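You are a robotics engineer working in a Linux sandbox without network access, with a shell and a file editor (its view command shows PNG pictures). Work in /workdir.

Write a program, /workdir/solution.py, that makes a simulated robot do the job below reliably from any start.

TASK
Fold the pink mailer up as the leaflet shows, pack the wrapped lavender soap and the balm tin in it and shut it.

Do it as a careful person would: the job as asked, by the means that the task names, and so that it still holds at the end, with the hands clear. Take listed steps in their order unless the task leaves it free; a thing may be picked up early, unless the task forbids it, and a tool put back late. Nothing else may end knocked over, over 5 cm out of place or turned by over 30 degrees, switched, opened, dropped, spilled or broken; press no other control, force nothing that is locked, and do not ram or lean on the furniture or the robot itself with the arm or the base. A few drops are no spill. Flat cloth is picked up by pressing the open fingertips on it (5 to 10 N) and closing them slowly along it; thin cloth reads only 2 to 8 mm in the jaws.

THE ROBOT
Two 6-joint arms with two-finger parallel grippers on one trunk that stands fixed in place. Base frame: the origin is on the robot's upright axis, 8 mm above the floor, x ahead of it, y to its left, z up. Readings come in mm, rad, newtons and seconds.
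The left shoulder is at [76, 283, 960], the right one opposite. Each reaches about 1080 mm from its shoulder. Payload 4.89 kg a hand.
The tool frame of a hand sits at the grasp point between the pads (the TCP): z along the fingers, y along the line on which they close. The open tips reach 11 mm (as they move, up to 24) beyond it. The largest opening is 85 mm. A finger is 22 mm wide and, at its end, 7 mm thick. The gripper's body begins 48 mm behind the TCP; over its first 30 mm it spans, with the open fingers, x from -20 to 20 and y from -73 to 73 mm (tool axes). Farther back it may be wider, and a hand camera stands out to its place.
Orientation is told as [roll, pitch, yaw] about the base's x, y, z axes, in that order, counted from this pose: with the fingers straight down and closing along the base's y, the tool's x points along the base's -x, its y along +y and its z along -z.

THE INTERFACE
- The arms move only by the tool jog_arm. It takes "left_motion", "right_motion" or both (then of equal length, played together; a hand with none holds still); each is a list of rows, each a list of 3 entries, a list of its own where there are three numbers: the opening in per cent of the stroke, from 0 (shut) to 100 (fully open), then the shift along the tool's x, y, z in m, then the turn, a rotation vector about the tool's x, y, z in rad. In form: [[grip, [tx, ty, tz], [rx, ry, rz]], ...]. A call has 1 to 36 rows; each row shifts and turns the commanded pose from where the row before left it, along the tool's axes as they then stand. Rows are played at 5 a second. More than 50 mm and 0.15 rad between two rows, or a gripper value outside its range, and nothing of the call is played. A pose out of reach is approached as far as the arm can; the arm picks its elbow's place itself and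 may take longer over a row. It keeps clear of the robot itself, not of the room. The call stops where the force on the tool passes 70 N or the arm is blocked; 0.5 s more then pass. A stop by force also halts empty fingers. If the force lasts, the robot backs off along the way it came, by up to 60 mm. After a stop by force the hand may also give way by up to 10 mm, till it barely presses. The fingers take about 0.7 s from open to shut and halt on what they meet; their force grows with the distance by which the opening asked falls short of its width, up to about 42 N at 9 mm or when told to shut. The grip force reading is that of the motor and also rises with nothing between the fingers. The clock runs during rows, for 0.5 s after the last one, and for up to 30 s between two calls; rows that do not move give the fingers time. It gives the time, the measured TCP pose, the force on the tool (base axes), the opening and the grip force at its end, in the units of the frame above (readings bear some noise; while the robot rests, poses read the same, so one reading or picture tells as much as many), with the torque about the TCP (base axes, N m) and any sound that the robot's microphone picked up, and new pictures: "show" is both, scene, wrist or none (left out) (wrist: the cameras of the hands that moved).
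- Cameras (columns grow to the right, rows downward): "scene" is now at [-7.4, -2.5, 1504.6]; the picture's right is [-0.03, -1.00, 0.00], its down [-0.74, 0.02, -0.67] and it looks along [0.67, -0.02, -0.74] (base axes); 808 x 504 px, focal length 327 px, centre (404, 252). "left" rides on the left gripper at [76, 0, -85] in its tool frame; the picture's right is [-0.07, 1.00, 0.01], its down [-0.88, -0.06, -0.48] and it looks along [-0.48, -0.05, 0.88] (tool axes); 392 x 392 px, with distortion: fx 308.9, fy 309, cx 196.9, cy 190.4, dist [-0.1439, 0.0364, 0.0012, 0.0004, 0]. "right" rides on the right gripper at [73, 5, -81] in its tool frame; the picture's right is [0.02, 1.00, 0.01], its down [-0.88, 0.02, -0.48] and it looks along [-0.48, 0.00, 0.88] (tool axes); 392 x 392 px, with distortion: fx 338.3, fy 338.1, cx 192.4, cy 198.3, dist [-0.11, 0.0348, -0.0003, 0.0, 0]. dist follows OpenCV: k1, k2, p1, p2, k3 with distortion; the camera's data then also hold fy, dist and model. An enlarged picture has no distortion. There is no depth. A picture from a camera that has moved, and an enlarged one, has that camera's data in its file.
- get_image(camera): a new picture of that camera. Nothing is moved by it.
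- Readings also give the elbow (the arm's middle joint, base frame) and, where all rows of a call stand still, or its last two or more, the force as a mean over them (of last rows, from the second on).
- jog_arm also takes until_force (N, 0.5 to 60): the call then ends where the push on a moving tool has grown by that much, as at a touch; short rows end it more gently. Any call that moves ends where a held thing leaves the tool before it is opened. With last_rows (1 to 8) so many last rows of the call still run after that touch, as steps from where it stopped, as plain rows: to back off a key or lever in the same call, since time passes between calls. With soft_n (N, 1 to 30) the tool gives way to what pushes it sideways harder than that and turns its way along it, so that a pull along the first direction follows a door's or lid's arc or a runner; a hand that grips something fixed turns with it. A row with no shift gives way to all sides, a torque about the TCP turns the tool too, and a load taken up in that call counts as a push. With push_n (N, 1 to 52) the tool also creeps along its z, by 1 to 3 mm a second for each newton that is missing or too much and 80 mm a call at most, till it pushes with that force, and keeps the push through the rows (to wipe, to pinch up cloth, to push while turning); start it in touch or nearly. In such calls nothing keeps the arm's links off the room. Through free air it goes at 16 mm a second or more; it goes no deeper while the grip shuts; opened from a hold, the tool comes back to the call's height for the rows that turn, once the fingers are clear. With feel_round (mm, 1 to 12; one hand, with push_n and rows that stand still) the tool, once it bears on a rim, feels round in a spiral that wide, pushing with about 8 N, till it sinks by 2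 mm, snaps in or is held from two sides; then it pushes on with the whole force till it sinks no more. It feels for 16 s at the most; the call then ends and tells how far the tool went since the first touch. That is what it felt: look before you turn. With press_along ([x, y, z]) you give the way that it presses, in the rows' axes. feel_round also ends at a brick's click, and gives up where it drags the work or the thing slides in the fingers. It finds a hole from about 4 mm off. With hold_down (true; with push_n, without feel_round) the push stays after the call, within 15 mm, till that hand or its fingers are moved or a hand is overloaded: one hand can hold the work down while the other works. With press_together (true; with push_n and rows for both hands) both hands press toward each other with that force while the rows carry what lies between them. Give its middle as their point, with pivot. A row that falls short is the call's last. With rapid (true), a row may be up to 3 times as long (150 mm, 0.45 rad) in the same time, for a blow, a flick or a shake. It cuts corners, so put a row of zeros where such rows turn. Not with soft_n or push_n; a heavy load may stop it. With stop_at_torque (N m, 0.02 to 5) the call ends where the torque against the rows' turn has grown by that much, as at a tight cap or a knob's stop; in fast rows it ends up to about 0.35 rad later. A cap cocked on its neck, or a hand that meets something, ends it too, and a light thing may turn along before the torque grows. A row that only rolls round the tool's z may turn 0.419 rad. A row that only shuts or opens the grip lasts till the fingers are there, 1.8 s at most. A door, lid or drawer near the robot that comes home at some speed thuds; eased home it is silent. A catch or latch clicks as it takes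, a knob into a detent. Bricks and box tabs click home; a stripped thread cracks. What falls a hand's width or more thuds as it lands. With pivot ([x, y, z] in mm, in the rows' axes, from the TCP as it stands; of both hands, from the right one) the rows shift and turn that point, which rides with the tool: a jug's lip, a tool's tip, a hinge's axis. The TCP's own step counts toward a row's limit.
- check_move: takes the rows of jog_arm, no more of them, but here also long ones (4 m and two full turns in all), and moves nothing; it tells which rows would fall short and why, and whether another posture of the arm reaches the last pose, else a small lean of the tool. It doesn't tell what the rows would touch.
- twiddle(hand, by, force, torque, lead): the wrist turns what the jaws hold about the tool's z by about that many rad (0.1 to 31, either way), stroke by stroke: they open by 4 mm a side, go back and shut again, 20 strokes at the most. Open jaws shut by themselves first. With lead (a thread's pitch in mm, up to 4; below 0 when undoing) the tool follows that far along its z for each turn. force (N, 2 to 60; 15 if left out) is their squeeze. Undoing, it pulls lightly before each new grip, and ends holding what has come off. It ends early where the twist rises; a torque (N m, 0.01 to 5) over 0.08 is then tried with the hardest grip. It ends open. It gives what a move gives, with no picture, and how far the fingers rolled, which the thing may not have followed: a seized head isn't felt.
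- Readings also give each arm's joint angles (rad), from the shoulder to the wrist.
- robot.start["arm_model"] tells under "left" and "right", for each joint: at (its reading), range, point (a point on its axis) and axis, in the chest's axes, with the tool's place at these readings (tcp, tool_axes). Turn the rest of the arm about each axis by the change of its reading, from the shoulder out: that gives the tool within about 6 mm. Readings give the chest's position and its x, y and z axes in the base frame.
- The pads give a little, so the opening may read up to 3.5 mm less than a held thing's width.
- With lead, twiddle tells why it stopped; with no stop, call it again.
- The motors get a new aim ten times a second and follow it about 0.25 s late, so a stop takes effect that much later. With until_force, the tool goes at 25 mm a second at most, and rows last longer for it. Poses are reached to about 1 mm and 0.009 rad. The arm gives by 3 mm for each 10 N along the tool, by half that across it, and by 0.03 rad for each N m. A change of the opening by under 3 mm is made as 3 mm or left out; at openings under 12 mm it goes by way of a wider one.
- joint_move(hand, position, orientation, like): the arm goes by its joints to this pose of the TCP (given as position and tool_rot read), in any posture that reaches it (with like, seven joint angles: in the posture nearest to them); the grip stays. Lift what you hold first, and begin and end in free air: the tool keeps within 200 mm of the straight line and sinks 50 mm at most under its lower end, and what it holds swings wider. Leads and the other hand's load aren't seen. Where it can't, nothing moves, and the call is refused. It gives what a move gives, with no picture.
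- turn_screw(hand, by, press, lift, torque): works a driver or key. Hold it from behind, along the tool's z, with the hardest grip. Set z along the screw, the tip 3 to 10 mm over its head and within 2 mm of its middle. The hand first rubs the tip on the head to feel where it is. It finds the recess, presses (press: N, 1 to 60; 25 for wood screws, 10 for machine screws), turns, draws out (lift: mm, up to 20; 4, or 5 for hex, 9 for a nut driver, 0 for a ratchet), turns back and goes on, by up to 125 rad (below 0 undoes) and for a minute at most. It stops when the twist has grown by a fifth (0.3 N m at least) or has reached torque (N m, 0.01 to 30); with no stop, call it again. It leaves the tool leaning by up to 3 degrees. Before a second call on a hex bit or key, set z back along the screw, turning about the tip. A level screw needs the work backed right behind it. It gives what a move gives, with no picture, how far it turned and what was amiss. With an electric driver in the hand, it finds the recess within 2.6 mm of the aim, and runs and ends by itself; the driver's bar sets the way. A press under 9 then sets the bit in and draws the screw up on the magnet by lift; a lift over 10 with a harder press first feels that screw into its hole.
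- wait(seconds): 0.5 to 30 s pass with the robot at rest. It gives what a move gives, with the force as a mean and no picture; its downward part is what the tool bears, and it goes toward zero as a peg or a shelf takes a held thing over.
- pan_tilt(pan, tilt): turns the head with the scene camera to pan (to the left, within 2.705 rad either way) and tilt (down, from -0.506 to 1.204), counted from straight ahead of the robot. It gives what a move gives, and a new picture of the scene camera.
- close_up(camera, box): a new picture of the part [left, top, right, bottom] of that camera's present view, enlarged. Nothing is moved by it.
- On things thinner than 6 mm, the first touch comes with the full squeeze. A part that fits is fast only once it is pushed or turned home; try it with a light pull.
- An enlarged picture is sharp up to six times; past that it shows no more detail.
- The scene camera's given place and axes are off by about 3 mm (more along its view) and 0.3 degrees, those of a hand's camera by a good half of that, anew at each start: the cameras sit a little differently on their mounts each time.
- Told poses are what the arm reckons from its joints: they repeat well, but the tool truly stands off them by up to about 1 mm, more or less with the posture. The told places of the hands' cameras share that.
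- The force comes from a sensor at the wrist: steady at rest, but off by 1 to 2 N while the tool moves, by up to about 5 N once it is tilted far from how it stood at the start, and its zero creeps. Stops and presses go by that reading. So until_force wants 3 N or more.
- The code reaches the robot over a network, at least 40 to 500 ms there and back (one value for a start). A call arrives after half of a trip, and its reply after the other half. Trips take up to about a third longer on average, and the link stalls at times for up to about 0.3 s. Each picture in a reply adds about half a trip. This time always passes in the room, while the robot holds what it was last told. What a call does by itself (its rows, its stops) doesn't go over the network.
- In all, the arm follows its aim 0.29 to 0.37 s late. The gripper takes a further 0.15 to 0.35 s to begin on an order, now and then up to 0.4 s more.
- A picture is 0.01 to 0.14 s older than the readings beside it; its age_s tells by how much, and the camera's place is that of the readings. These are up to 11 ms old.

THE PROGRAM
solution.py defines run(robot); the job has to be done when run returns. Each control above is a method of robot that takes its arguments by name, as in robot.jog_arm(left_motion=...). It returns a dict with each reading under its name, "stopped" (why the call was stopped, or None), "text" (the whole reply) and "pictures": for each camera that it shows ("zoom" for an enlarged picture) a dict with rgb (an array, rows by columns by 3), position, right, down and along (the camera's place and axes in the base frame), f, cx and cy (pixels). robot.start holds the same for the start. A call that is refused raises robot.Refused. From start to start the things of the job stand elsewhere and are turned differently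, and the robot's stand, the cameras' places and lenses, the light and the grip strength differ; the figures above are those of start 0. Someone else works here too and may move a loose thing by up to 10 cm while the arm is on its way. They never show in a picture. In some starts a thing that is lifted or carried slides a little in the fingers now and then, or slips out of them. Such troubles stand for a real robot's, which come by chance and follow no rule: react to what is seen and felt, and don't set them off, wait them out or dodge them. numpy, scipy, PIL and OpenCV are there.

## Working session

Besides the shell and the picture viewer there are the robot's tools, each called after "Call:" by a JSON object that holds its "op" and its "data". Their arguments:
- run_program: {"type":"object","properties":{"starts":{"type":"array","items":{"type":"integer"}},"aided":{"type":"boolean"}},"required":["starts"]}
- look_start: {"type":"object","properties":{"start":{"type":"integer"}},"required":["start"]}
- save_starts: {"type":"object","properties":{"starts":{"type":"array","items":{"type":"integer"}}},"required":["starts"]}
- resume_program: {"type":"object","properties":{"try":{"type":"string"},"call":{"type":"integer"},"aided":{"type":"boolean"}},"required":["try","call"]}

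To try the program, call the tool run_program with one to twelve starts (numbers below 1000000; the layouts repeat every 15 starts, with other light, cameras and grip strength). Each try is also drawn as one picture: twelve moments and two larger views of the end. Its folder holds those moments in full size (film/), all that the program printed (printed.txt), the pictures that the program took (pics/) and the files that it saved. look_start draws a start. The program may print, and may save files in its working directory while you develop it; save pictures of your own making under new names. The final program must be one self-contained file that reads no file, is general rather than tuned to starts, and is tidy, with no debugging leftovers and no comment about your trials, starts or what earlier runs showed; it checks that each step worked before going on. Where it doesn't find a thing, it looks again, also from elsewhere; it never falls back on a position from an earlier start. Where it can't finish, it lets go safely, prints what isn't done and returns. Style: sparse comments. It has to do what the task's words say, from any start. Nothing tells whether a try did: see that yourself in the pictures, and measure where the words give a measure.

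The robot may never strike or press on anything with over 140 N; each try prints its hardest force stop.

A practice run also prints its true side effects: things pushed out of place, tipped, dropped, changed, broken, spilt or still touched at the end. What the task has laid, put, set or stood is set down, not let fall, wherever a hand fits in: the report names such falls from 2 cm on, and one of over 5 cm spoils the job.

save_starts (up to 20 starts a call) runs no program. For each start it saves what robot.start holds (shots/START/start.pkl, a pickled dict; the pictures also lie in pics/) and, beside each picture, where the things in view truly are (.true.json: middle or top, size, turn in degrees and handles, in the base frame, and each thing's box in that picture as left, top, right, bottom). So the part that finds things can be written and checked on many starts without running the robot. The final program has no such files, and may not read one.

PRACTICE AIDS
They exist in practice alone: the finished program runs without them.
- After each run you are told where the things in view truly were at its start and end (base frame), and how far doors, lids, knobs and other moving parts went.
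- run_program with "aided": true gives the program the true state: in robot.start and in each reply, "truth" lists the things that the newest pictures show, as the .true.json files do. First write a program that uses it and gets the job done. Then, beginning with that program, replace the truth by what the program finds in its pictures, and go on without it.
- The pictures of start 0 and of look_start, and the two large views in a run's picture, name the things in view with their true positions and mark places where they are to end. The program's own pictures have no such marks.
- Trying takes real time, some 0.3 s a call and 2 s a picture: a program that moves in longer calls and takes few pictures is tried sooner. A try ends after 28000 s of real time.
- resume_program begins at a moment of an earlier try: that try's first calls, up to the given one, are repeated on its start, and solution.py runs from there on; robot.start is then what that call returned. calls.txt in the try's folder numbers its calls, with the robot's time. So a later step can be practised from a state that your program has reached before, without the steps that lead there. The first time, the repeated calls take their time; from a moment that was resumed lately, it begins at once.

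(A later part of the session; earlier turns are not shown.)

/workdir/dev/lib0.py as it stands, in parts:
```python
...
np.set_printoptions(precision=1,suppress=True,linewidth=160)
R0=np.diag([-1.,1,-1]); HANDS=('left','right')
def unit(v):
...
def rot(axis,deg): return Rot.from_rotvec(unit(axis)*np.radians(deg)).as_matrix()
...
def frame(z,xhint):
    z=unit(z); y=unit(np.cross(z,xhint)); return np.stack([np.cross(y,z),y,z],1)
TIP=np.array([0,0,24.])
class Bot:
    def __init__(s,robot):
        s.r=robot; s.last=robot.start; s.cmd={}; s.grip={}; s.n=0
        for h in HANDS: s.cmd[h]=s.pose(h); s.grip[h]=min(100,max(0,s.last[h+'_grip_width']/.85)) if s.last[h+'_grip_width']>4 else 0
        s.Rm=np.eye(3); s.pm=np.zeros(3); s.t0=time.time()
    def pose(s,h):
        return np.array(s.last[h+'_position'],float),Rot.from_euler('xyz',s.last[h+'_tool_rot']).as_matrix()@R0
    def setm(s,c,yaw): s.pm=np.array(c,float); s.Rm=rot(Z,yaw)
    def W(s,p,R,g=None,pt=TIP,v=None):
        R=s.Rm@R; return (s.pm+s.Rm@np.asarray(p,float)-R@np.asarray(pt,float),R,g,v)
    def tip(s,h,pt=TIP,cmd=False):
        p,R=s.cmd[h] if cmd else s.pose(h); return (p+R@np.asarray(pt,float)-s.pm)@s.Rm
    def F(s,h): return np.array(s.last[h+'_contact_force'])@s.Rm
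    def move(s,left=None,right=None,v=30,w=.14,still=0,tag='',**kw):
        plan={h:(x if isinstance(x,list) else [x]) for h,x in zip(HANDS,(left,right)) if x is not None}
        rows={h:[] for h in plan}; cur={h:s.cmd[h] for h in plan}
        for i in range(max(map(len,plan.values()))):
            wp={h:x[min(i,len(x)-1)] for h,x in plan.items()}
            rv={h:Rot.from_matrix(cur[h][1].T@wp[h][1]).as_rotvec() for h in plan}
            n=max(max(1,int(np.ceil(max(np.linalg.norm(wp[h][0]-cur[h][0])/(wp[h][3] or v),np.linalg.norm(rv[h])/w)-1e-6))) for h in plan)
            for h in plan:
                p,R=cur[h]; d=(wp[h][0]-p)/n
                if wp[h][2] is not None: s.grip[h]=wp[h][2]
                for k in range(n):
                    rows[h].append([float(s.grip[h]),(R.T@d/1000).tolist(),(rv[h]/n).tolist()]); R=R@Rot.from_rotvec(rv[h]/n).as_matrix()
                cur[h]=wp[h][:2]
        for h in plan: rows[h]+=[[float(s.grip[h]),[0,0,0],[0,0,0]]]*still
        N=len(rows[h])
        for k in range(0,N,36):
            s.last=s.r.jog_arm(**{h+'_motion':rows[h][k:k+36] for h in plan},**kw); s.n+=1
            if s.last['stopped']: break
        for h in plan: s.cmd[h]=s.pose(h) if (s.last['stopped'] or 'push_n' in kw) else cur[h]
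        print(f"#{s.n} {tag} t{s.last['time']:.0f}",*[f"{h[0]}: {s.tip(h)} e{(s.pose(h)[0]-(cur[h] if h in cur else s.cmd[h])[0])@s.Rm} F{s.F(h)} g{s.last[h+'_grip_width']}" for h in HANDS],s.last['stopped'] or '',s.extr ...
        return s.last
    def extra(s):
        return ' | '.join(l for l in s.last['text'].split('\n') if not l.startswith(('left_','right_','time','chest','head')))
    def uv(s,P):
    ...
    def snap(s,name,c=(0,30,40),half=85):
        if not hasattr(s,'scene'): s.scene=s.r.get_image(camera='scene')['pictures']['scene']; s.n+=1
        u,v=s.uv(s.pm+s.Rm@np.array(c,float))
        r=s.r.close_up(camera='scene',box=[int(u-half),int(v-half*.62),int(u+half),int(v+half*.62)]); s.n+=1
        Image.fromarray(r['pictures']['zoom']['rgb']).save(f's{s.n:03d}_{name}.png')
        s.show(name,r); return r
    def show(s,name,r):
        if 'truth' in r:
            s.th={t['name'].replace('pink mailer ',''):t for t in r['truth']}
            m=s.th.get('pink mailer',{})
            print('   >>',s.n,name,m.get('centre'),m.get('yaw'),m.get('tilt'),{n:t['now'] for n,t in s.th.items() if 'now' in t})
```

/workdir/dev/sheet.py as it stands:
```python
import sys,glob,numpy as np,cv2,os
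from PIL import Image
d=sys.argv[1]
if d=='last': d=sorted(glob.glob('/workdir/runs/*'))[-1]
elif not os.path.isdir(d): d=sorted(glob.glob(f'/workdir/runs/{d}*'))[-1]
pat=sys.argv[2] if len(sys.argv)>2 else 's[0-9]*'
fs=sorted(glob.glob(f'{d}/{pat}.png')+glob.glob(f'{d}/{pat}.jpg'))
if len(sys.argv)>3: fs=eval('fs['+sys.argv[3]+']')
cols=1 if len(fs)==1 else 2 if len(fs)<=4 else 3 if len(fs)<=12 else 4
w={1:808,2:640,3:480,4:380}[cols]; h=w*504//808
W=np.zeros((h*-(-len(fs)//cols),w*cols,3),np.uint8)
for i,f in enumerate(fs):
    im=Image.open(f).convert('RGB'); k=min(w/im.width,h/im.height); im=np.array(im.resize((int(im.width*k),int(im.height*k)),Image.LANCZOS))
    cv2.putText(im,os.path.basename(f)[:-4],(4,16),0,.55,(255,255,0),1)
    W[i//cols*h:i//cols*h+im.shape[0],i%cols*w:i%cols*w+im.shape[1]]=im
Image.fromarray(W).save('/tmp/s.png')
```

View /tmp/s.png

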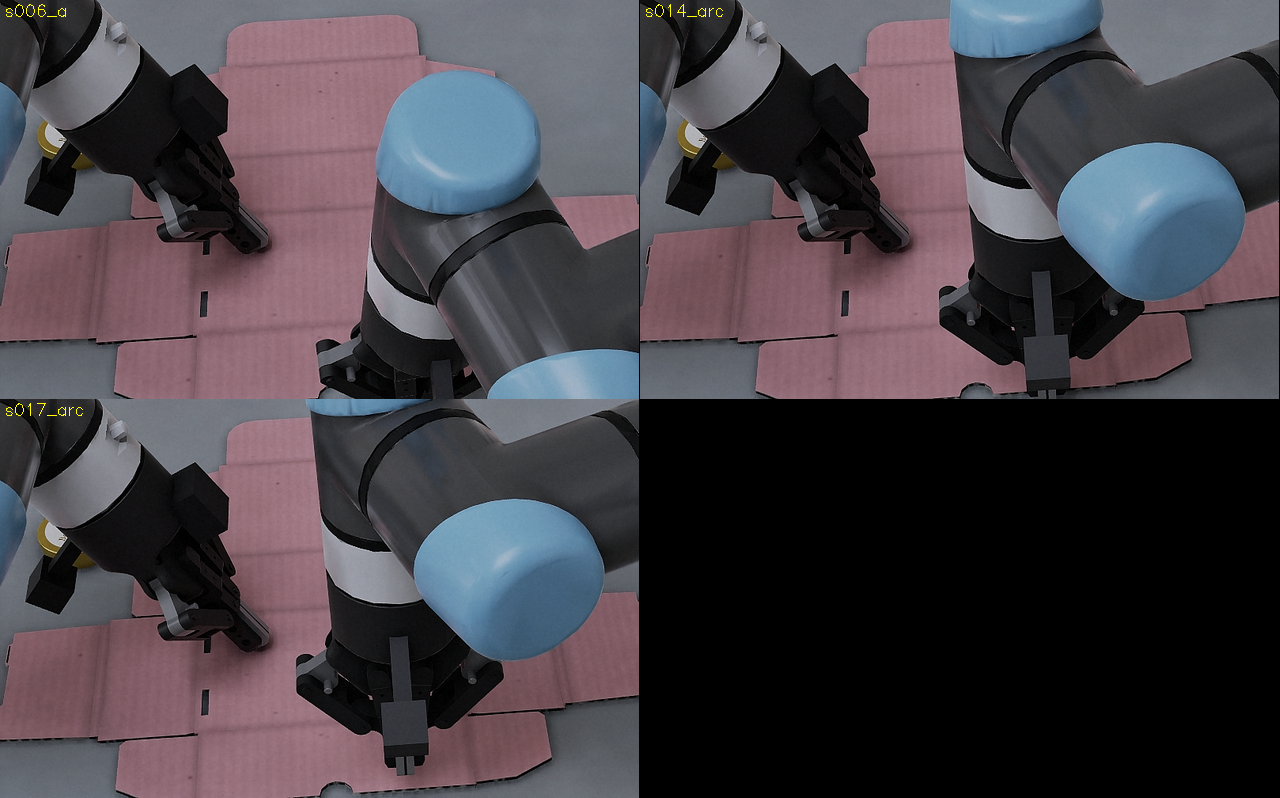

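```bash
cd /workdir; python3 - <<'E'
s=open('dev/lib0.py').read()
s=s.replace("R0=np.diag","import builtins\ndef print(*a):\n    with open('log.txt','a') as f: builtins.print(*a,file=f)\nR0=np.diag",1)
s=s.replace("""print(f"#{s.n} {tag} t{s.last['time']:.0f}",*[f"{h[0]}: {s.tip(h)} e{(s.pose(h)[0]-(cur[h] if h in cur else s.cmd[h])[0])@s.Rm} F{s.F(h)} g{s.last[h+'_grip_width']}" for h in HANDS],s.last['stopped'] or '',s.extra())""",
"""err={h:(s.pose(h)[0]-cur[h][0])@s.Rm for h in plan}
        if tag or s.last['stopped'] or s.extra() or max(map(np.linalg.norm,err.values()))>3: print(f"#{s.n} {tag}",*[f"{h[0]}:{fmt(s.tip(h))}"+(f" e{fmt(err[h])}" if np.linalg.norm(err[h])>1.5 else '')+f" F{fmt(s.F(h))}"+(f" g{s.last[h+'_grip_width']}" if s.last[h+'_grip_width']>.2 else '') for h in plan],(s.last['stopped'] or '').replace('the force on the tool changed by as much as was asked','touch').split('; the commanded')[0][:200],s.extra())""")
s=s.replace("('left_','right_','time','chest','head')","('left_','right_','time','chest','head','left joints allow','right joints allow','stopped')")
s=s.replace("class Bot:","def fmt(v): return '('+','.join(f'{x:.1f}' for x in v)+')'\nclass Bot:")
s=s.replace("{n:t['now'] for n,t in s.th.items() if 'now' in t}","' '.join(f\"{''.join(w[0] for w in n.split())}={t['now']:.0f}\" for n,t in sorted(s.th.items()) if 'now' in t)")
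open('dev/lib0.py','w').write(s)
E
cat > dev/l <<'E'
#!/bin/bash
d=$(ls -d /workdir/runs/*|tail -1); echo $d; cat $d/log.txt; python3 /workdir/dev/sheet.py last "$@"
E
chmod +x dev/l
cat > dev/e1.py <<'E'
def run(robot):
    b=Bot(robot); b.setm([744,115,734],-84)
    pt=np.array([-11,0,24.])
    RR=frame([0,0,-1],[0,-1,0])
    x0,y0,z0=b.tip('right',pt); r=-56.5-y0-1.2; print(x0,y0,z0)
    arc=lambda a,r=r,R=RR:b.W([x0,-56.5-r*np.cos(np.radians(a)),z0+r*np.sin(np.radians(a))],R,pt=pt)
    for a in (0,5,10,20,30):
        b.move(right=arc(a),v=3,still=2,tag=f'arc{a}')
        if a in(10,30): b.snap('arc',c=(0,-20,30))
    b.move(right=arc(30,r+12),v=3,still=2,tag=f'off'); b.snap('off',c=(0,-20,30))
    b.move(right=arc(0,r+12),v=10,still=2,tag=f'off'); b.snap('off',c=(0,-20,30))
    print(time.time()-b.t0)
E
cat dev/lib0.py dev/e1.py > solution.py
```

```text
(no output)
```

Call:
{"op": "resume_program", "data": {"try": "003_start13", "call": 10, "aided": true}}

```text
start 13: the program ran to its end; ended at 37 s after 12 calls; force stops 0; side effects: gift box is still touched; picture: runs/004_start13/film.png
truly, at the start (base frame, mm): pink mailer middle [741.0, 118.0, 735.0], turned -84.0 degrees; wrapped lavender soap middle [732.0, -189.0, 743.0], turned 122.0 degrees; pink mailer inside top [745.0, 118.0, 737.0], turned -84.0 degrees; balm tin middle [868.0, 316.0, 742.0], turned -11.0 degrees; pink mailer left inner wall middle [720.0, 311.0, 735.0], turned to 0.0 degrees (shut 90.0, open 0.0); pink mailer left wall top middle [724.0, 277.0, 735.0], turned to 0.0 degrees (shut 90.0, open 0.0); pink mailer left front ear middle [643.0, 223.0, 735.0], turned to -0.0 degrees (shut 90.0, open 0.0); pink mailer right front ear middle [667.0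, -6.0, 735.0], turned to -0.0 degrees (shut 90.0, open 0.0); pink mailer left outer wall middle [728.0, 242.0, 735.0], turned to -0.0 degrees (shut 90.0, open 0.0); pink mailer right inner wall middle [762.0, -75.0, 735.0], turned to 0.0 degrees (shut 90.0, open 0.0); pink mailer right wall top middle [758.0, -41.0, 735.0], turned to 0.0 degrees (shut 90.0, open 0.0); pink mailer left back ear middle [815.0, 241.0, 735.0], turned to 0.0 degrees (shut 90.0, open 0.0); pink mailer right outer wall middle [754.0, -6.0, 735.0], turned to -0.0 degrees (shut 90.0, open 0.0); pink mailer front wall middle [654.0, 109.0, 735.0], turned to 0.0 degrees (shut 90.0, open 0.0); shoe spray can middle [763.0, -377.0, 811.0], turned 122.0 degrees; pink mailer left lid wing middle [904.0, 241.0, 735.0], turned to 0.0 degrees (shut 90.0, open 0.0)
truly, at the end (base frame, mm): pink mailer middle [744.0, 114.0, 735.0], turned -83.0 degrees; wrapped lavender soap middle [732.0, -189.0, 743.0], turned 122.0 degrees; pink mailer inside top [748.0, 115.0, 737.0], turned -83.0 degrees; balm tin middle [868.0, 316.0, 742.0], turned -11.0 degrees; pink mailer left outer wall middle [730.0, 239.0, 735.0], turned to 0.0 degrees (shut 90.0, open 0.0); pink mailer front wall middle [657.0, 104.0, 736.0], turned to 1.0 degrees (shut 90.0, open 0.0); pink mailer left back ear middle [817.0, 238.0, 735.0], turned to 0.0 degrees (shut 90.0, open 0.0); pink mailer right front ear middle [671.0, -10.0, 736.0], turned to 0.0 degrees (shut 90.0, open 0.0); pink mailer back wall middle [832.0, 124.0, 735.0], turned to 0.0 degrees (shut 90.0, open 0.0); pink mailer left wall top middle [726.0, 273.0, 735.0], turned to -0.0 degrees (shut 90.0, open 0.0); pink mailer left front ear middle [645.0, 219.0, 736.0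], turned to 0.0 degrees (shut 90.0, open 0.0); pink mailer left inner wall middle [722.0, 307.0, 735.0], turned to -0.0 degrees (shut 90.0, open 0.0); pink mailer left lid wing middle [906.0, 239.0, 735.0], turned to 0.0 degrees (shut 90.0, open 0.0); pink mailer right outer wall middle [759.0, -10.0, 735.0], turned to -0.0 degrees (shut 90.0, open 0.0); pink mailer lid middle [918.0, 134.0, 735.0], turned to -0.0 degrees (shut 90.0, open 0.0); pink mailer right inner wall middle [766.0, -78.0, 735.0], turned to -0.0 degrees (shut 90.0, open 0.0)
truly, parts that move: pink mailer left inner wall turns from 90 (shut) to 0 (open) degrees: 0 at the start, 0 to 0 on the way, -0 at the end; pink mailer left wall top turns from 90 (shut) to 0 (open) degrees: 0 at the start, 0 to 0 on the way, -0 at the end; pink mailer left front ear turns from 90 (shut) to 0 (open) degrees: -0 at the start, -0 to -0 on the way, 0 at the end; pink mailer right front ear turns from 90 (shut) to 0 (open) degrees: -0 at the start, -0 to -0 on the way, 0 at the end; pink mailer left outer wall turns from 90 (shut) to 0 (open) degrees: -0 at the start, -0 to -0 on the way, 0 at the end; pink mailer right inner wall turns from 90 (shut) to 0 (open) degrees: 0 at the start, 0 to 0 on the way, -0 at the end; pink mailer right wall top turns from 90 (shut) to 0 (open) degrees: 0 at the start, 0 to 0 on the way, 0 at the end; pink mailer left back ear turns from 90 (shut) to 0 (open) degrees: 0 at the start, 0 to 0 on the way, 0 at the end
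```

```bash
cd /workdir; dev/l
```

```text
/workdir/runs/004_start13
47.24756510000496 -119.39278969087914 0.8221559850202311
#1 arc0 r:(46.4,-130.0,0.8) F(-0.8,-1.7,0.3)  
#2 arc5 r:(46.6,-129.2,6.2) F(-0.3,0.4,-0.6)  
#3 arc10 r:(47.0,-128.2,11.5) F(-0.1,0.7,-0.4)  
   >> 5 arc [744.0, 115.0, 735.0] -83.0 0 bw=0 fw=1 lbe=0 lfe=0 liw=-0 llw=0 low=0 lwt=-0 l=-0 rfe=0 row=-0 rwt=0
#6 arc20 r:(46.9,-125.1,22.0) F(0.1,-0.0,-0.5)  
#7 arc30 r:(46.6,-120.8,31.4) F(-0.8,-0.1,-0.2)  
   >> 8 arc [744.0, 114.0, 735.0] -83.0 0 bw=0 fw=1 lbe=0 lfe=0 liw=-0 llw=0 low=0 lwt=-0 l=-0 rfe=0 row=-0 rwt=0
#9 off r:(46.7,-131.4,37.4) F(-0.4,0.2,-0.4)  
   >> 10 off [744.0, 114.0, 735.0] -83.0 0 bw=0 fw=1 lbe=0 lfe=0 liw=-0 llw=0 low=0 lwt=-0 l=-0 rfe=0 row=-0 rwt=0
#11 off r:(46.8,-141.4,0.6) F(-0.2,0.1,-0.2)  
   >> 12 off [744.0, 114.0, 735.0] -83.0 0 bw=0 fw=1 lbe=0 lfe=0 liw=-0 llw=0 low=0 lwt=-0 l=-0 rfe=0 row=-0 rwt=0
23.717613458633423
```

```bash
cd /workdir; cat > dev/e1.py <<'E'
def run(robot):
    b=Bot(robot); b.setm([744,115,734],-84)
    def trial(name,RR,pt,inter,g=0):
        x0=50
        p=b.tip('right',pt)
        b.move(right=b.W([x0,-127,8],RR,g,pt=pt),still=3)
        b.move(right=b.W([x0,-127,-6],RR,pt=pt),until_force=3,v=2,tag=name+' table')
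        z0=b.tip('right',pt)[2]+.3
        b.move(right=b.W([x0,-110,z0],RR,pt=pt),until_force=4,v=1,tag='edge')
        y0=b.tip('right',pt)[1]; r=-56.5-y0-inter; print('y0',y0,'z0',z0)
        arc=lambda a,r=r,R=RR:b.W([x0,-56.5-r*np.cos(np.radians(a)),z0+r*np.sin(np.radians(a))],R,pt=pt)
        for a in (0,2,5,12):
            b.move(right=arc(a),v=2,still=2,tag=f'arc{a}')
        b.snap(name,c=(0,-30,30))
        b.move(right=[arc(12,r+10)],v=5)
        b.snap('off',c=(0,-30,30))
    b.move(right=b.W([50,-138,8],frame([0,0,-1],[0,-1,0])))
    trial('side0',frame([0,0,-1],[0,-1,0]),[-11,0,24],3.5)
    trial('side8',rot(X,8)@frame([0,0,-1],[0,-1,0]),[-11,0,24],3.5)
    trial('back0',frame([0,0,-1],[1,0,0]),[0,-7,24],3.5)
    trial('back10',rot(X,10)@frame([0,0,-1],[1,0,0]),[0,-7,24],3.5)
    for i,R in enumerate((frame([-1,0,-.3],[0,-.7,.7]),frame([-1,0,-.3],[0,.7,.7]))):
        for g in (0,50,100):
            b.move(right=[b.W([100,-100,150],frame([0,0,-1],[1,0,0]))]*(i+g==0)+[b.W([130,-150,330],R,g,pt=[0,0,0])],still=5)
            r=b.snap(f'g{i}_{g}',c=(170,-150,340),half=70)
            import pickle; pickle.dump((r['pictures']['zoom'],b.pose('right'),b.last['right_grip_width']),open(f'g{i}_{g}.pkl','wb'))
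E
cat dev/lib0.py dev/e1.py > solution.py
```

```text
(no output)
```

Call:
{"op": "resume_program", "data": {"try": "003_start13", "call": 10, "aided": true}}

```text
start 13: the program ran to its end; ended at 109 s after 54 calls; force stops 0; side effects: gift box is still touched; picture: runs/005_start13/film.png
truly, at the start (base frame, mm): pink mailer middle [741.0, 118.0, 735.0], turned -84.0 degrees; wrapped lavender soap middle [732.0, -189.0, 743.0], turned 122.0 degrees; pink mailer inside top [745.0, 118.0, 737.0], turned -84.0 degrees; balm tin middle [868.0, 316.0, 742.0], turned -11.0 degrees; pink mailer left inner wall middle [720.0, 311.0, 735.0], turned to 0.0 degrees (shut 90.0, open 0.0); pink mailer left wall top middle [724.0, 277.0, 735.0], turned to 0.0 degrees (shut 90.0, open 0.0); pink mailer left front ear middle [643.0, 223.0, 735.0], turned to -0.0 degrees (shut 90.0, open 0.0); pink mailer right front ear middle [667.0, -6.0, 735.0], turned to -0.0 degrees (shut 90.0, open 0.0); pink mailer left outer wall middle [728.0, 242.0, 735.0], turned to -0.0 degrees (shut 90.0, open 0.0); pink mailer right inner wall middle [762.0, -75.0, 735.0], turned to 0.0 degrees (shut 90.0, open 0.0); pink mailer right wall top middle [758.0, -41.0, 735.0], turned to 0.0 degrees (shut 90.0, open 0.0); pink mailer left back ear middle [815.0, 241.0, 735.0], turned to 0.0 degrees (shut 90.0, open 0.0); pink mailer right outer wall middle [754.0, -6.0, 735.0], turned to -0.0 degrees (shut 90.0, open 0.0); pink mailer front wall middle [654.0, 109.0, 735.0], turned to 0.0 degrees (shut 90.0, open 0.0); shoe spray can middle [763.0, -377.0, 811.0], turned 122.0 degrees; pink mailer left lid wing middle [904.0, 241.0, 735.0], turned to 0.0 degrees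 (shut 90.0, open 0.0)
truly, at the end (base frame, mm): pink mailer middle [747.0, 114.0, 735.0], turned -82.0 degrees; wrapped lavender soap middle [732.0, -189.0, 743.0], turned 122.0 degrees; pink mailer inside top [751.0, 114.0, 737.0], turned -82.0 degrees; balm tin middle [868.0, 316.0, 742.0], turned -11.0 degrees; pink mailer left outer wall middle [729.0, 237.0, 735.0], turned to 0.0 degrees (shut 90.0, open 0.0); pink mailer left back ear middle [817.0, 239.0, 735.0], turned to 0.0 degrees (shut 90.0, open 0.0); pink mailer back wall middle [834.0, 126.0, 735.0], turned to 0.0 degrees (shut 90.0, open 0.0); pink mailer left wall top middle [724.0, 272.0, 735.0], turned to -0.0 degrees (shut 90.0, open 0.0); pink mailer left front ear middle [645.0, 215.0, 735.0], turned to 0.0 degrees (shut 90.0, open 0.0); pink mailer front wall middle [660.0, 101.0, 735.0], turned to 0.0 degrees (shut 90.0, open 0.0); pink mailer left inner wall middle [720.0, 306.0, 735.0], turned to -0.0 degrees (shut 90.0, open 0.0); pink mailer lid middle [920.0, 138.0, 735.0], turned to -0.0 degrees (shut 90.0, open 0.0); pink mailer right outer wall middle [764.0, -10.0, 735.0], turned to -0.0 degrees (shut 90.0, open 0.0); pink mailer right back ear middle [849.0, 12.0, 735.0], turned to 0.0 degrees (shut 90.0, open 0.0); pink mailer right front ear middle [677.0, -12.0, 735.0], turned to 0.0 degrees (shut 90.0, open 0.0); pink mailer right wall top middle [769.0, -45.0, 735.0], turned to 0.0 degrees (shut 90.0, open 0.0)
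truly, parts that move: pink mailer left inner wall turns from 90 (shut) to 0 (open) degrees: 0 at the start, 0 to 0 on the way, -0 at the end; pink mailer left wall top turns from 90 (shut) to 0 (open) degrees: 0 at the start, 0 to 0 on the way, -0 at the end; pink mailer left front ear turns from 90 (shut) to 0 (open) degrees: -0 at the start, -0 to -0 on the way, 0 at the end; pink mailer right front ear turns from 90 (shut) to 0 (open) degrees: -0 at the start, -0 to -0 on the way, 0 at the end; pink mailer left outer wall turns from 90 (shut) to 0 (open) degrees: -0 at the start, -0 to -0 on the way, 0 at the end; pink mailer right inner wall turns from 90 (shut) to 0 (open) degrees: 0 at the start, 0 to 0 on the way, -0 at the end; pink mailer right wall top turns from 90 (shut) to 0 (open) degrees: 0 at the start, 0 to 0 on the way, 0 at the end; pink mailer left back ear turns from 90 (shut) to 0 (open) degrees: 0 at the start, 0 to 0 on the way, 0 at the end
```

```bash
cd /workdir; dev/l 's*_g*' | sed 's/lbe=.*//'
```

```text
/workdir/runs/005_start13
#3 side0 table r:(49.6,-138.3,-0.3) e(-0.5,-0.2,5.7) F(-0.4,0.1,0.4) stopped in row 7 (right hand): touch 
#4 edge r:(49.3,-130.3,0.1) e(-0.8,-9.3,0.1) F(-0.3,-0.2,-0.7) stopped in row 12 (right hand): touch 
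y0 -119.29954784866733 z0 -0.021759985989274366
#5 arc0 r:(49.8,-128.7,-0.3) e(-0.1,-1.7,-0.3) F(0.6,-6.6,2.9)  
#6 arc2 r:(50.1,-128.5,0.2) e(0.3,-1.6,-1.8) F(-0.0,-3.3,-0.6)  
#7 arc5 r:(50.4,-128.2,2.9) e(0.5,-1.5,-2.2) F(0.1,-2.8,-1.5)  
#8 arc12 r:(50.2,-125.2,11.8) F(-0.2,0.2,-0.2)  
   >> 10 side0 [746.0, 114.0, 735.0] -83.0 0 bw=0 fw=0 
   >> 12 off [746.0, 114.0, 735.0] -83.0 0 bw=0 fw=0 
#14 side8 table r:(50.4,-137.6,-0.7) e(0.4,0.3,6.9) F(-0.1,0.2,0.2) stopped in row 6 (right hand): touch 
#15 edge r:(50.4,-137.4,-0.5) e(0.5,-16.5,-0.1) F(0.1,0.3,-0.1) stopped in row 3 (right hand): touch 
y0 -126.52685888868582 z0 1.1556670170155485
#16 arc0 r:(49.2,-134.1,-0.1) F(-0.2,-1.4,1.9)  
#17 arc2 r:(49.8,-133.6,1.9) F(0.0,0.3,-0.1)  
#18 arc5 r:(49.9,-133.5,5.3) F(0.1,0.1,0.0)  
#19 arc12 r:(50.0,-132.6,13.8) F(0.0,0.2,-0.2)  
   >> 20 side8 [746.0, 114.0, 735.0] -83.0 0 bw=0 fw=0 
   >> 22 off [746.0, 114.0, 735.0] -83.0 0 bw=0 fw=0 
#24 back0 table r:(50.0,-134.2,-0.2) e(-0.0,-0.2,5.8) F(-0.2,0.3,-0.1) stopped in row 7 (right hand): touch 
#25 edge r:(49.8,-122.5,-0.3) e(-0.2,-5.5,-0.4) F(-0.4,-0.6,-0.5) stopped in row 14 (right hand): touch 
y0 -115.49738777469291 z0 0.0930120011656072
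#26 arc0 r:(50.4,-120.9,-0.3) e(0.4,-1.7,-0.4) F(1.4,-5.8,0.4)  
#27 arc2 r:(50.4,-120.8,1.0) e(0.4,-1.8,-1.0) F(2.5,-4.8,-0.9)  
#28 arc5 r:(50.5,-120.5,3.3) e(0.4,-1.6,-1.6) F(2.0,-4.7,-1.3)  
#29 arc12 r:(49.6,-117.2,11.9) F(-0.8,0.1,0.0)  
   >> 30 back0 [747.0, 114.0, 735.0] -82.0 0 bw=0 fw=0 
   >> 32 off [747.0, 114.0, 735.0] -82.0 0 bw=0 fw=0 
#34 back10 table r:(49.5,-132.7,0.6) e(-0.5,1.0,7.8) F(0.3,0.3,-0.2) stopped in row 5 (right hand): touch 
#35 edge r:(49.9,-129.5,0.6) e(-0.0,-12.8,-0.4) F(0.1,0.5,0.1) stopped in row 6 (right hand): touch 
y0 -122.62942536977653 z0 2.163414994690629
#36 arc0 r:(50.4,-126.5,0.9) F(0.1,0.2,-0.2)  
#37 arc2 r:(50.5,-126.1,3.1) F(0.1,0.6,-0.4)  
#38 arc5 r:(49.5,-126.1,6.3) F(-0.2,-0.1,-0.4)  
#39 arc12 r:(49.8,-124.3,13.9) F(-0.2,0.1,-0.4)  
   >> 40 back10 [747.0, 114.0, 735.0] -82.0 0 bw=0 fw=0 
   >> 42 off [747.0, 114.0, 735.0] -82.0 0 bw=0 fw=0 
   >> 44 g0_0 [747.0, 114.0, 735.0] -82.0 0 bw=0 fw=0 
   >> 46 g0_50 [747.0, 114.0, 735.0] -82.0 0 bw=0 fw=0 
   >> 48 g0_100 [747.0, 114.0, 735.0] -82.0 0 bw=0 fw=0 
   >> 50 g1_0 [747.0, 114.0, 735.0] -82.0 0 bw=0 fw=0 
   >> 52 g1_50 [747.0, 114.0, 735.0] -82.0 0 bw=0 fw=0 
   >> 54 g1_100 [747.0, 114.0, 735.0] -82.0 0 bw=0 fw=0 
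```

View /tmp/s.png

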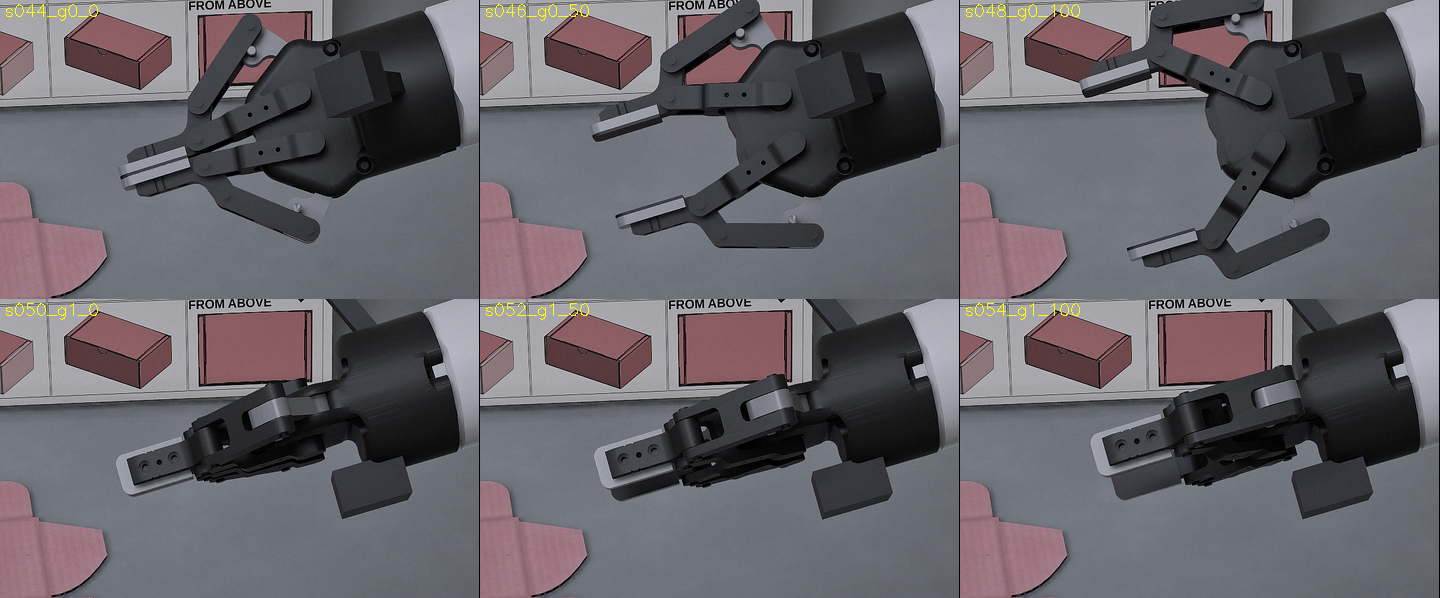

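```bash
cd /workdir
cat > dev/e1.py <<'E'
def run(robot):
    b=Bot(robot); b.setm([741,118,734],-84)
    RV=frame([0,0,-1],[0,-1,0]); O=[0,0,11]
    b.move(left=b.W([0,30,20],RV,100,pt=O),v=45)
    b.move(left=b.W([0,30,-5],RV,pt=O),until_force=4,v=4,tag='touch')
    z=b.tip('left',O)[2]-3
    b.move(left=b.W([0,30,z],RV,pt=O),still=2,tag='press')
    b.setm([685,100,734],-90)
    b.move(left=b.W([0,30,z],RV,pt=O),v=10,tag='drag')
    b.move(left=b.W([0,30,50],RV,pt=O))
    b.snap('drag',c=(0,-20,30)); m=b.th['pink mailer']; b.setm(m['centre'][:2]+[734],m['yaw'])
    RL=frame([.4,-.3,-.87],[-1,0,0]); RR=frame([0,.82,-.57],[0,0,1])
    b.move(left=b.W([-20,30,40],RL,0),right=b.W([30,-200,100],frame([0,.82,-.57],[1,0,0]),0),v=45)
    RR=frame([0,.82,-.57],[1,0,0])
    b.move(left=b.W([-20,30,-5],RL),until_force=4,v=4,tag='touch')
    b.move(left=b.W(b.tip('left')-[0,0,5],RL),still=2,tag='press')
    pt=np.array([0,7*np.sign(RR[2,1]),24])
    arc=lambda a,r=52,R=RR:b.W([30,-56.5-r*np.cos(np.radians(a))-1.5*np.sin(np.radians(a)),1.5+r*np.sin(np.radians(a))-1.5*np.cos(np.radians(a))],R,pt=pt)
    b.move(right=[arc(-12,90),arc(-12,58)],v=20,still=3,tag='under')
    rest=0
    for top in (10,30,60,90,110):
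        for a in (top-(top-rest)*.5,top):
            b.move(right=[arc(x,58 if x<40 else 52) for x in np.linspace(rest,a,4)[1:]],v=6,still=3,tag=f'arc{a}'); rest=a
        b.snap('held',c=(0,-20,30))
        b.move(right=[arc(x,58 if x<40 else 52) for x in np.linspace(top,-10,6)[1:]],v=15,still=3,tag='off')
        b.snap('off',c=(0,-20,30)); rest=-10
    robot.wait(seconds=15)
    b.snap('later',c=(0,-20,30))
E
cat dev/lib0.py dev/e1.py > solution.py
```

```text
(no output)
```

Call:
{"op": "run_program", "data": {"starts": [13], "aided": true}}

```text
start 13: the program ran to its end; ended at 83 s after 38 calls; force stops 0; side effects: gift box is still touched; picture: runs/006_start13/film.png
truly, at the start (base frame, mm): pink mailer middle [741.0, 118.0, 735.0], turned -84.0 degrees; wrapped lavender soap middle [732.0, -189.0, 743.0], turned 122.0 degrees; pink mailer inside top [745.0, 118.0, 737.0], turned -84.0 degrees; balm tin middle [868.0, 316.0, 742.0], turned -11.0 degrees; pink mailer left inner wall middle [720.0, 311.0, 735.0], turned to 0.0 degrees (shut 90.0, open 0.0); pink mailer left wall top middle [724.0, 277.0, 735.0], turned to 0.0 degrees (shut 90.0, open 0.0); pink mailer left front ear middle [643.0, 223.0, 735.0], turned to -0.0 degrees (shut 90.0, open 0.0); pink mailer right front ear middle [667.0, -6.0, 735.0], turned to -0.0 degrees (shut 90.0, open 0.0); pink mailer left outer wall middle [728.0, 242.0, 735.0], turned to -0.0 degrees (shut 90.0, open 0.0); pink mailer right inner wall middle [762.0, -75.0, 735.0], turned to 0.0 degrees (shut 90.0, open 0.0); pink mailer right wall top middle [758.0, -41.0, 735.0], turned to 0.0 degrees (shut 90.0, open 0.0); pink mailer left back ear middle [815.0, 241.0, 735.0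], turned to 0.0 degrees (shut 90.0, open 0.0); pink mailer right outer wall middle [754.0, -6.0, 735.0], turned to -0.0 degrees (shut 90.0, open 0.0); pink mailer front wall middle [654.0, 109.0, 735.0], turned to 0.0 degrees (shut 90.0, open 0.0); shoe spray can middle [763.0, -377.0, 811.0], turned 122.0 degrees; pink mailer left lid wing middle [904.0, 241.0, 735.0], turned to 0.0 degrees (shut 90.0, open 0.0)
truly, at the end (base frame, mm): pink mailer middle [700.0, 102.0, 735.0], turned -85.0 degrees; pink mailer inside top [704.0, 102.0, 737.0], turned -85.0 degrees; balm tin middle [868.0, 316.0, 742.0], turned -11.0 degrees; pink mailer back wall middle [788.0, 110.0, 735.0], turned to 0.0 degrees (shut 90.0, open 0.0); pink mailer front wall middle [623.0, 94.0, 758.0], turned to 47.4 degrees (shut 90.0, open 0.0); pink mailer left outer wall middle [689.0, 226.0, 735.0], turned to 0.2 degrees (shut 90.0, open 0.0); pink mailer left back ear middle [776.0, 225.0, 735.0], turned to 0.2 degrees (shut 90.0, open 0.0); pink mailer right front ear middle [635.0, -20.0, 758.0], turned to 0.1 degrees (shut 90.0, open 0.0); pink mailer left wall top middle [685.0, 261.0, 736.0], turned to -0.0 degrees (shut 90.0, open 0.0); pink mailer left front ear middle [613.0, 209.0, 758.0], turned to 0.0 degrees (shut 90.0, open 0.0); pink mailer lid middle [874.0, 118.0, 735.0], turned to -0.0 degrees (shut 90.0, open 0.0); pink mailer right back ear middle [798.0, -4.0, 735.0], turned to 0.0 degrees (shut 90.0, open 0.0); pink mailer right outer wall middle [712.0, -23.0, 735.0], turned to 0.0 degrees (shut 90.0, open 0.0); pink mailer left lid wing middle [864.0, 223.0, 735.0], turned to 0.1 degrees (shut 90.0, open 0.0); pink mailer left inner wall middle [682.0, 295.0,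 736.0], turned to -0.0 degrees (shut 90.0, open 0.0); pink mailer right wall top middle [716.0, -57.0, 735.0], turned to -0.0 degrees (shut 90.0, open 0.0)
truly, parts that move: pink mailer left inner wall turns from 90 (shut) to 0 (open) degrees: 0 at the start, 0 to 0 on the way, -0 at the end; pink mailer left wall top turns from 90 (shut) to 0 (open) degrees: 0 at the start, 0 to 0 on the way, -0 at the end; pink mailer left front ear turns from 90 (shut) to 0 (open) degrees: -0 at the start, -0 to -0 on the way, 0 at the end; pink mailer right front ear turns from 90 (shut) to 0 (open) degrees: -0 at the start, -0 to 0.1 on the way, 0.1 at the end; pink mailer left outer wall turns from 90 (shut) to 0 (open) degrees: -0 at the start, -0 to 1.1 on the way, 0.2 at the end; pink mailer right inner wall turns from 90 (shut) to 0 (open) degrees: 0 at the start, 0 to 0 on the way, 0 at the end; pink mailer right wall top turns from 90 (shut) to 0 (open) degrees: 0 at the start, 0 to 0 on the way, -0 at the end; pink mailer left back ear turns from 90 (shut) to 0 (open) degrees: 0 at the start, 0 to 0.2 on the way, 0.2 at the end
```

```bash
cd /workdir; dev/l 's[0-9]*' '-6:' | sed 's/lbe=.*//'
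```

```text
/workdir/runs/006_start13
#2 touch l:(0.3,30.0,-10.3) e(0.3,-0.1,7.7) F(-0.1,-0.6,1.0) g85.1 stopped in row 7 (left hand): touch 
#3 press l:(-0.2,30.1,-10.7) e(-0.2,0.2,2.6) F(0.7,-1.7,6.5) g85.5  
#4 drag l:(-1.0,30.7,-10.5) e(-1.0,0.8,2.8) F(-0.7,1.5,6.5) g85.5  
   >> 7 drag [691.0, 102.0, 735.0] -88.0 0 bw=0 fw=0 
#9 touch l:(-20.6,30.1,7.9) e(-0.7,0.2,12.8) F(0.8,-0.7,1.3) stopped in row 11 (left hand): touch 
#10 press l:(-20.3,30.3,6.8) e(0.4,0.2,4.0) F(0.4,-3.8,9.6)  
#11 under r:(30.6,-117.8,-17.9) F(2.5,1.9,-1.0)  
#12 arc5.0 r:(30.5,-119.3,-1.2) F(2.1,2.3,-2.5)  
#13 arc10 r:(30.8,-118.5,4.1) F(2.7,0.7,-2.7)  
   >> 14 held [692.0, 103.0, 737.0] -88.0 1 bw=1 fw=6 
#15 off r:(30.7,-118.4,-15.6) F(2.4,2.4,-0.4)  
   >> 16 off [692.0, 103.0, 735.0] -88.0 0 bw=0 fw=0 
#17 arc10.0 r:(30.9,-119.0,3.8) F(2.1,2.3,-2.7)  
#18 arc30 r:(30.8,-113.4,23.0) e(0.8,-1.9,-0.4) F(2.6,-1.5,-3.1)  
   >> 19 held [693.0, 102.0, 741.0] -88.0 6 bw=6 fw=11 
#20 off r:(30.7,-118.7,-16.4) e(0.7,-1.3,-0.6) F(1.8,2.3,-0.1)  
   >> 21 off [693.0, 102.0, 735.0] -88.0 0 bw=-0 fw=1 
#22 arc25.0 r:(30.9,-115.2,18.4) e(0.8,-1.5,-0.4) F(2.9,-0.3,-3.4)  
#23 arc60 r:(30.9,-90.0,40.7) e(0.9,-2.2,0.7) F(3.8,-2.9,-0.9)  
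   >> 24 held [696.0, 103.0, 736.0] -86.0 0 bw=0 fw=51 
#25 off r:(30.3,-118.9,-16.2) e(0.3,-1.5,-0.4) F(1.9,1.8,-0.4)  
   >> 26 off [695.0, 103.0, 735.0] -87.0 0 bw=-0 fw=24 
#27 arc40.0 r:(30.6,-103.1,27.3) e(0.5,-1.7,-0.7) F(2.1,-0.9,-1.2)  
#28 arc90 r:(30.2,-64.4,49.8) e(0.2,-2.5,1.9) F(1.5,-2.9,5.5)  
   >> 29 held [699.0, 103.0, 735.0] -86.0 0 bw=0 fw=76 
#30 off r:(30.2,-118.9,-16.9) e(0.2,-1.6,-1.1) F(2.1,1.8,-0.4)  
   >> 31 off [698.0, 103.0, 735.0] -86.0 0 bw=0 fw=38 
#32 arc50.0 r:(30.8,-96.4,33.8) e(0.8,-1.3,-0.8) F(2.0,1.4,-1.9)  
#33 arc110 r:(29.7,-46.5,45.1) e(-0.3,-2.4,-0.0) F(2.5,-1.5,1.6)  
   >> 34 held [701.0, 102.0, 735.0] -85.0 0 bw=0 fw=93 
#35 off r:(30.5,-118.8,-17.3) e(0.5,-1.4,-1.5) F(2.0,2.0,-0.2)  
   >> 36 off [701.0, 102.0, 735.0] -85.0 0 bw=0 fw=47 
   >> 37 later [700.0, 102.0, 735.0] -85.0 0 bw=0 fw=47 
```

View /tmp/s.png

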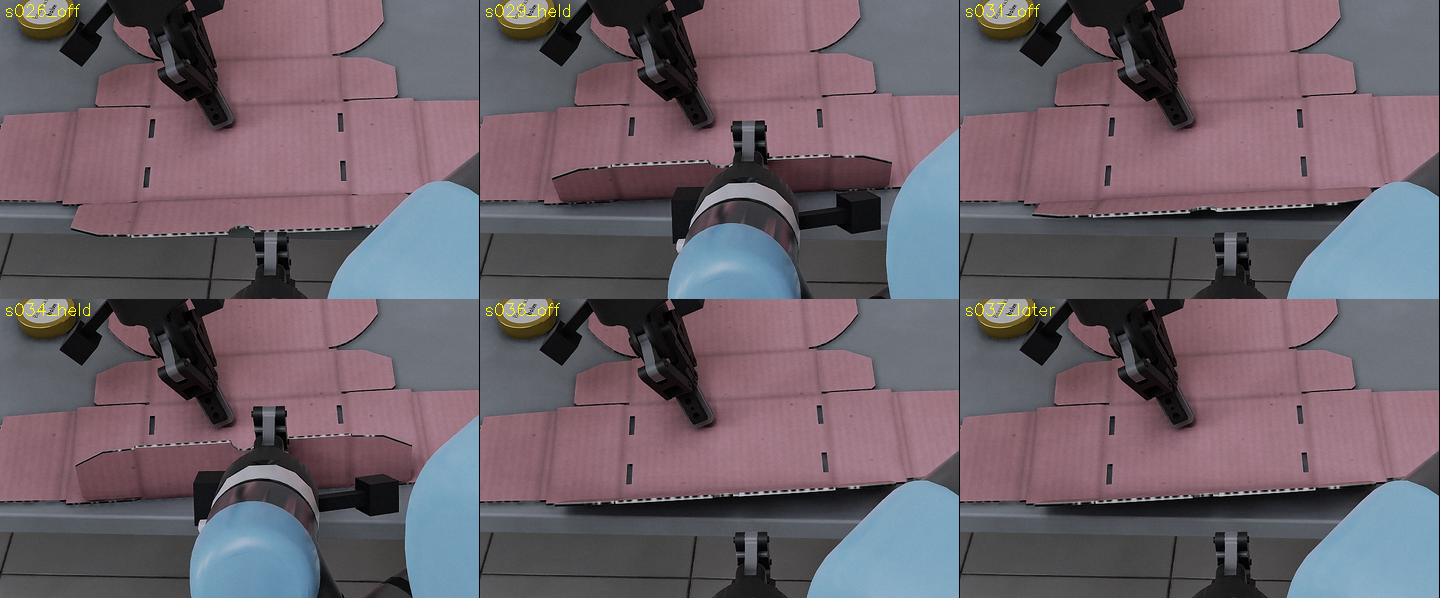

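```bash
cd /workdir
cat > dev/e1.py <<'E'
def run(robot):
    b=Bot(robot); b.setm([700,102,734],-85)
    RL=frame([.5,0,-.87],[-1,0,0]); RR=frame([0,.82,-.57],[1,0,0])
    b.move(left=[b.W([-20,30,30],RL),b.W([-60,75,20],RL)])
    b.move(left=b.W([-60,75,-5],RL),until_force=4,v=4,tag='touch')
    b.move(left=b.W(b.tip('left')-[0,0,11],RL),still=2,tag='press')
    pt=np.array([0,7*np.sign(RR[2,1]),24])
    Ra=lambda a: rot(X,-np.interp(a,[60,150],[0,45]))@rot(Y,np.interp(a,[60,150],[0,10]))@RR
    arc=lambda a,r=45:b.W([35,-56.5-r*np.cos(np.radians(a))-1.5*np.sin(np.radians(a)),1.5+r*np.sin(np.radians(a))-1.5*np.cos(np.radians(a))],Ra(a),pt=pt if a<100 else TIP)
    rest=20
    b.move(right=[arc(20,70),arc(30)])
    for top in (120,140,160,172,178):
        b.move(right=[arc(x) for x in np.linspace(rest,top,10)[1:]],v=10,still=3,tag=f'arc{top}')
        b.snap('held',c=(0,-20,30))
        b.move(right=[arc(x) for x in np.linspace(top,45,8)[1:]],v=15,still=3,tag='off')
        b.snap('off',c=(0,-20,30)); rest=45
    robot.wait(seconds=20)
    b.snap('later',c=(0,-20,30))
E
cat dev/lib0.py dev/e1.py > solution.py
```

```text
(no output)
```

Call:
{"op": "resume_program", "data": {"try": "006_start13", "call": 36, "aided": true}}

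```text
start 13: the program ran to its end; ended at 139 s after 27 calls; force stops 0; side effects: gift box back is still touched; picture: runs/007_start13/film.png
truly, at the start (base frame, mm): pink mailer middle [741.0, 118.0, 735.0], turned -84.0 degrees; wrapped lavender soap middle [732.0, -189.0, 743.0], turned 122.0 degrees; pink mailer inside top [745.0, 118.0, 737.0], turned -84.0 degrees; balm tin middle [868.0, 316.0, 742.0], turned -11.0 degrees; pink mailer left inner wall middle [720.0, 311.0, 735.0], turned to 0.0 degrees (shut 90.0, open 0.0); pink mailer left wall top middle [724.0, 277.0, 735.0], turned to 0.0 degrees (shut 90.0, open 0.0); pink mailer left front ear middle [643.0, 223.0, 735.0], turned to -0.0 degrees (shut 90.0, open 0.0); pink mailer right front ear middle [667.0, -6.0, 735.0], turned to -0.0 degrees (shut 90.0, open 0.0); pink mailer left outer wall middle [728.0, 242.0, 735.0], turned to -0.0 degrees (shut 90.0, open 0.0); pink mailer right inner wall middle [762.0, -75.0, 735.0], turned to 0.0 degrees (shut 90.0, open 0.0); pink mailer right wall top middle [758.0, -41.0, 735.0], turned to 0.0 degrees (shut 90.0, open 0.0); pink mailer left back ear middle [815.0, 241.0, 735.0], turned to 0.0 degrees (shut 90.0, open 0.0); pink mailer right outer wall middle [754.0, -6.0, 735.0], turned to -0.0 degrees (shut 90.0, open 0.0); pink mailer front wall middle [654.0, 109.0, 735.0], turned to 0.0 degrees (shut 90.0, open 0.0); shoe spray can middle [763.0, -377.0, 811.0], turned 122.0 degrees; pink mailer left lid wing middle [904.0, 241.0, 735.0], turned to 0.0 degrees (shut 90.0, open 0.0)
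truly, at the end (base frame, mm): pink mailer middle [712.0, 97.0, 735.0], turned -79.0 degrees; pink mailer inside top [716.0, 98.0, 737.0], turned -79.0 degrees; balm tin middle [868.0, 316.0, 742.0], turned -11.0 degrees; pink mailer left back ear middle [774.0, 227.0, 735.0], turned to 0.2 degrees (shut 90.0, open 0.0); pink mailer front wall middle [653.0, 86.0, 767.0], turned to 84.8 degrees (shut 90.0, open 0.0); pink mailer back wall middle [798.0, 114.0, 735.0], turned to 0.1 degrees (shut 90.0, open 0.0); pink mailer left outer wall middle [687.0, 220.0, 735.0], turned to 0.0 degrees (shut 90.0, open 0.0); pink mailer left lid wing middle [863.0, 234.0, 735.0], turned to 0.1 degrees (shut 90.0, open 0.0); pink mailer left wall top middle [681.0, 254.0, 735.0], turned to 0.0 degrees (shut 90.0, open 0.0); pink mailer right front ear middle [673.0, -28.0, 765.0], turned to -6.7 degrees (shut 90.0, open 0.0); pink mailer lid middle [883.0, 131.0, 735.0], turned to 0.0 degrees (shut 90.0, open 0.0); pink mailer left front ear middle [628.0, 198.0, 765.0], turned to -6.7 degrees (shut 90.0, open 0.0); pink mailer left inner wall middle [674.0, 288.0, 735.0], turned to -0.0 degrees (shut 90.0, open 0.0); pink mailer right outer wall middle [736.0, -25.0, 735.0], turned to 0.1 degrees (shut 90.0, open 0.0); pink mailer right back ear middle [819.0, 1.0, 735.0], turned to 0.1 degrees (shut 90.0, open 0.0); pink mailer right wall top middle [743.0, -60.0, 735.0], turned to 0.0 degrees (shut 90.0, open 0.0)
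truly, parts that move: pink mailer left inner wall turns from 90 (shut) to 0 (open) degrees: 0 at the start, 0 to 0 on the way, -0 at the end; pink mailer left wall top turns from 90 (shut) to 0 (open) degrees: 0 at the start, 0 to 0 on the way, 0 at the end; pink mailer left front ear turns from 90 (shut) to 0 (open) degrees: -0 at the start, -17.9 to -0 on the way, -6.7 at the end; pink mailer right front ear turns from 90 (shut) to 0 (open) degrees: -0 at the start, -17.9 to 0.1 on the way, -6.7 at the end; pink mailer left outer wall turns from 90 (shut) to 0 (open) degrees: -0 at the start, -0 to 1.1 on the way, 0 at the end; pink mailer right inner wall turns from 90 (shut) to 0 (open) degrees: 0 at the start, 0 to 0 on the way, 0 at the end; pink mailer right wall top turns from 90 (shut) to 0 (open) degrees: 0 at the start, 0 to 0 on the way, 0 at the end; pink mailer left back ear turns from 90 (shut) to 0 (open) degrees: 0 at the start, 0 to 0.2 on the way, 0.2 at the end
```

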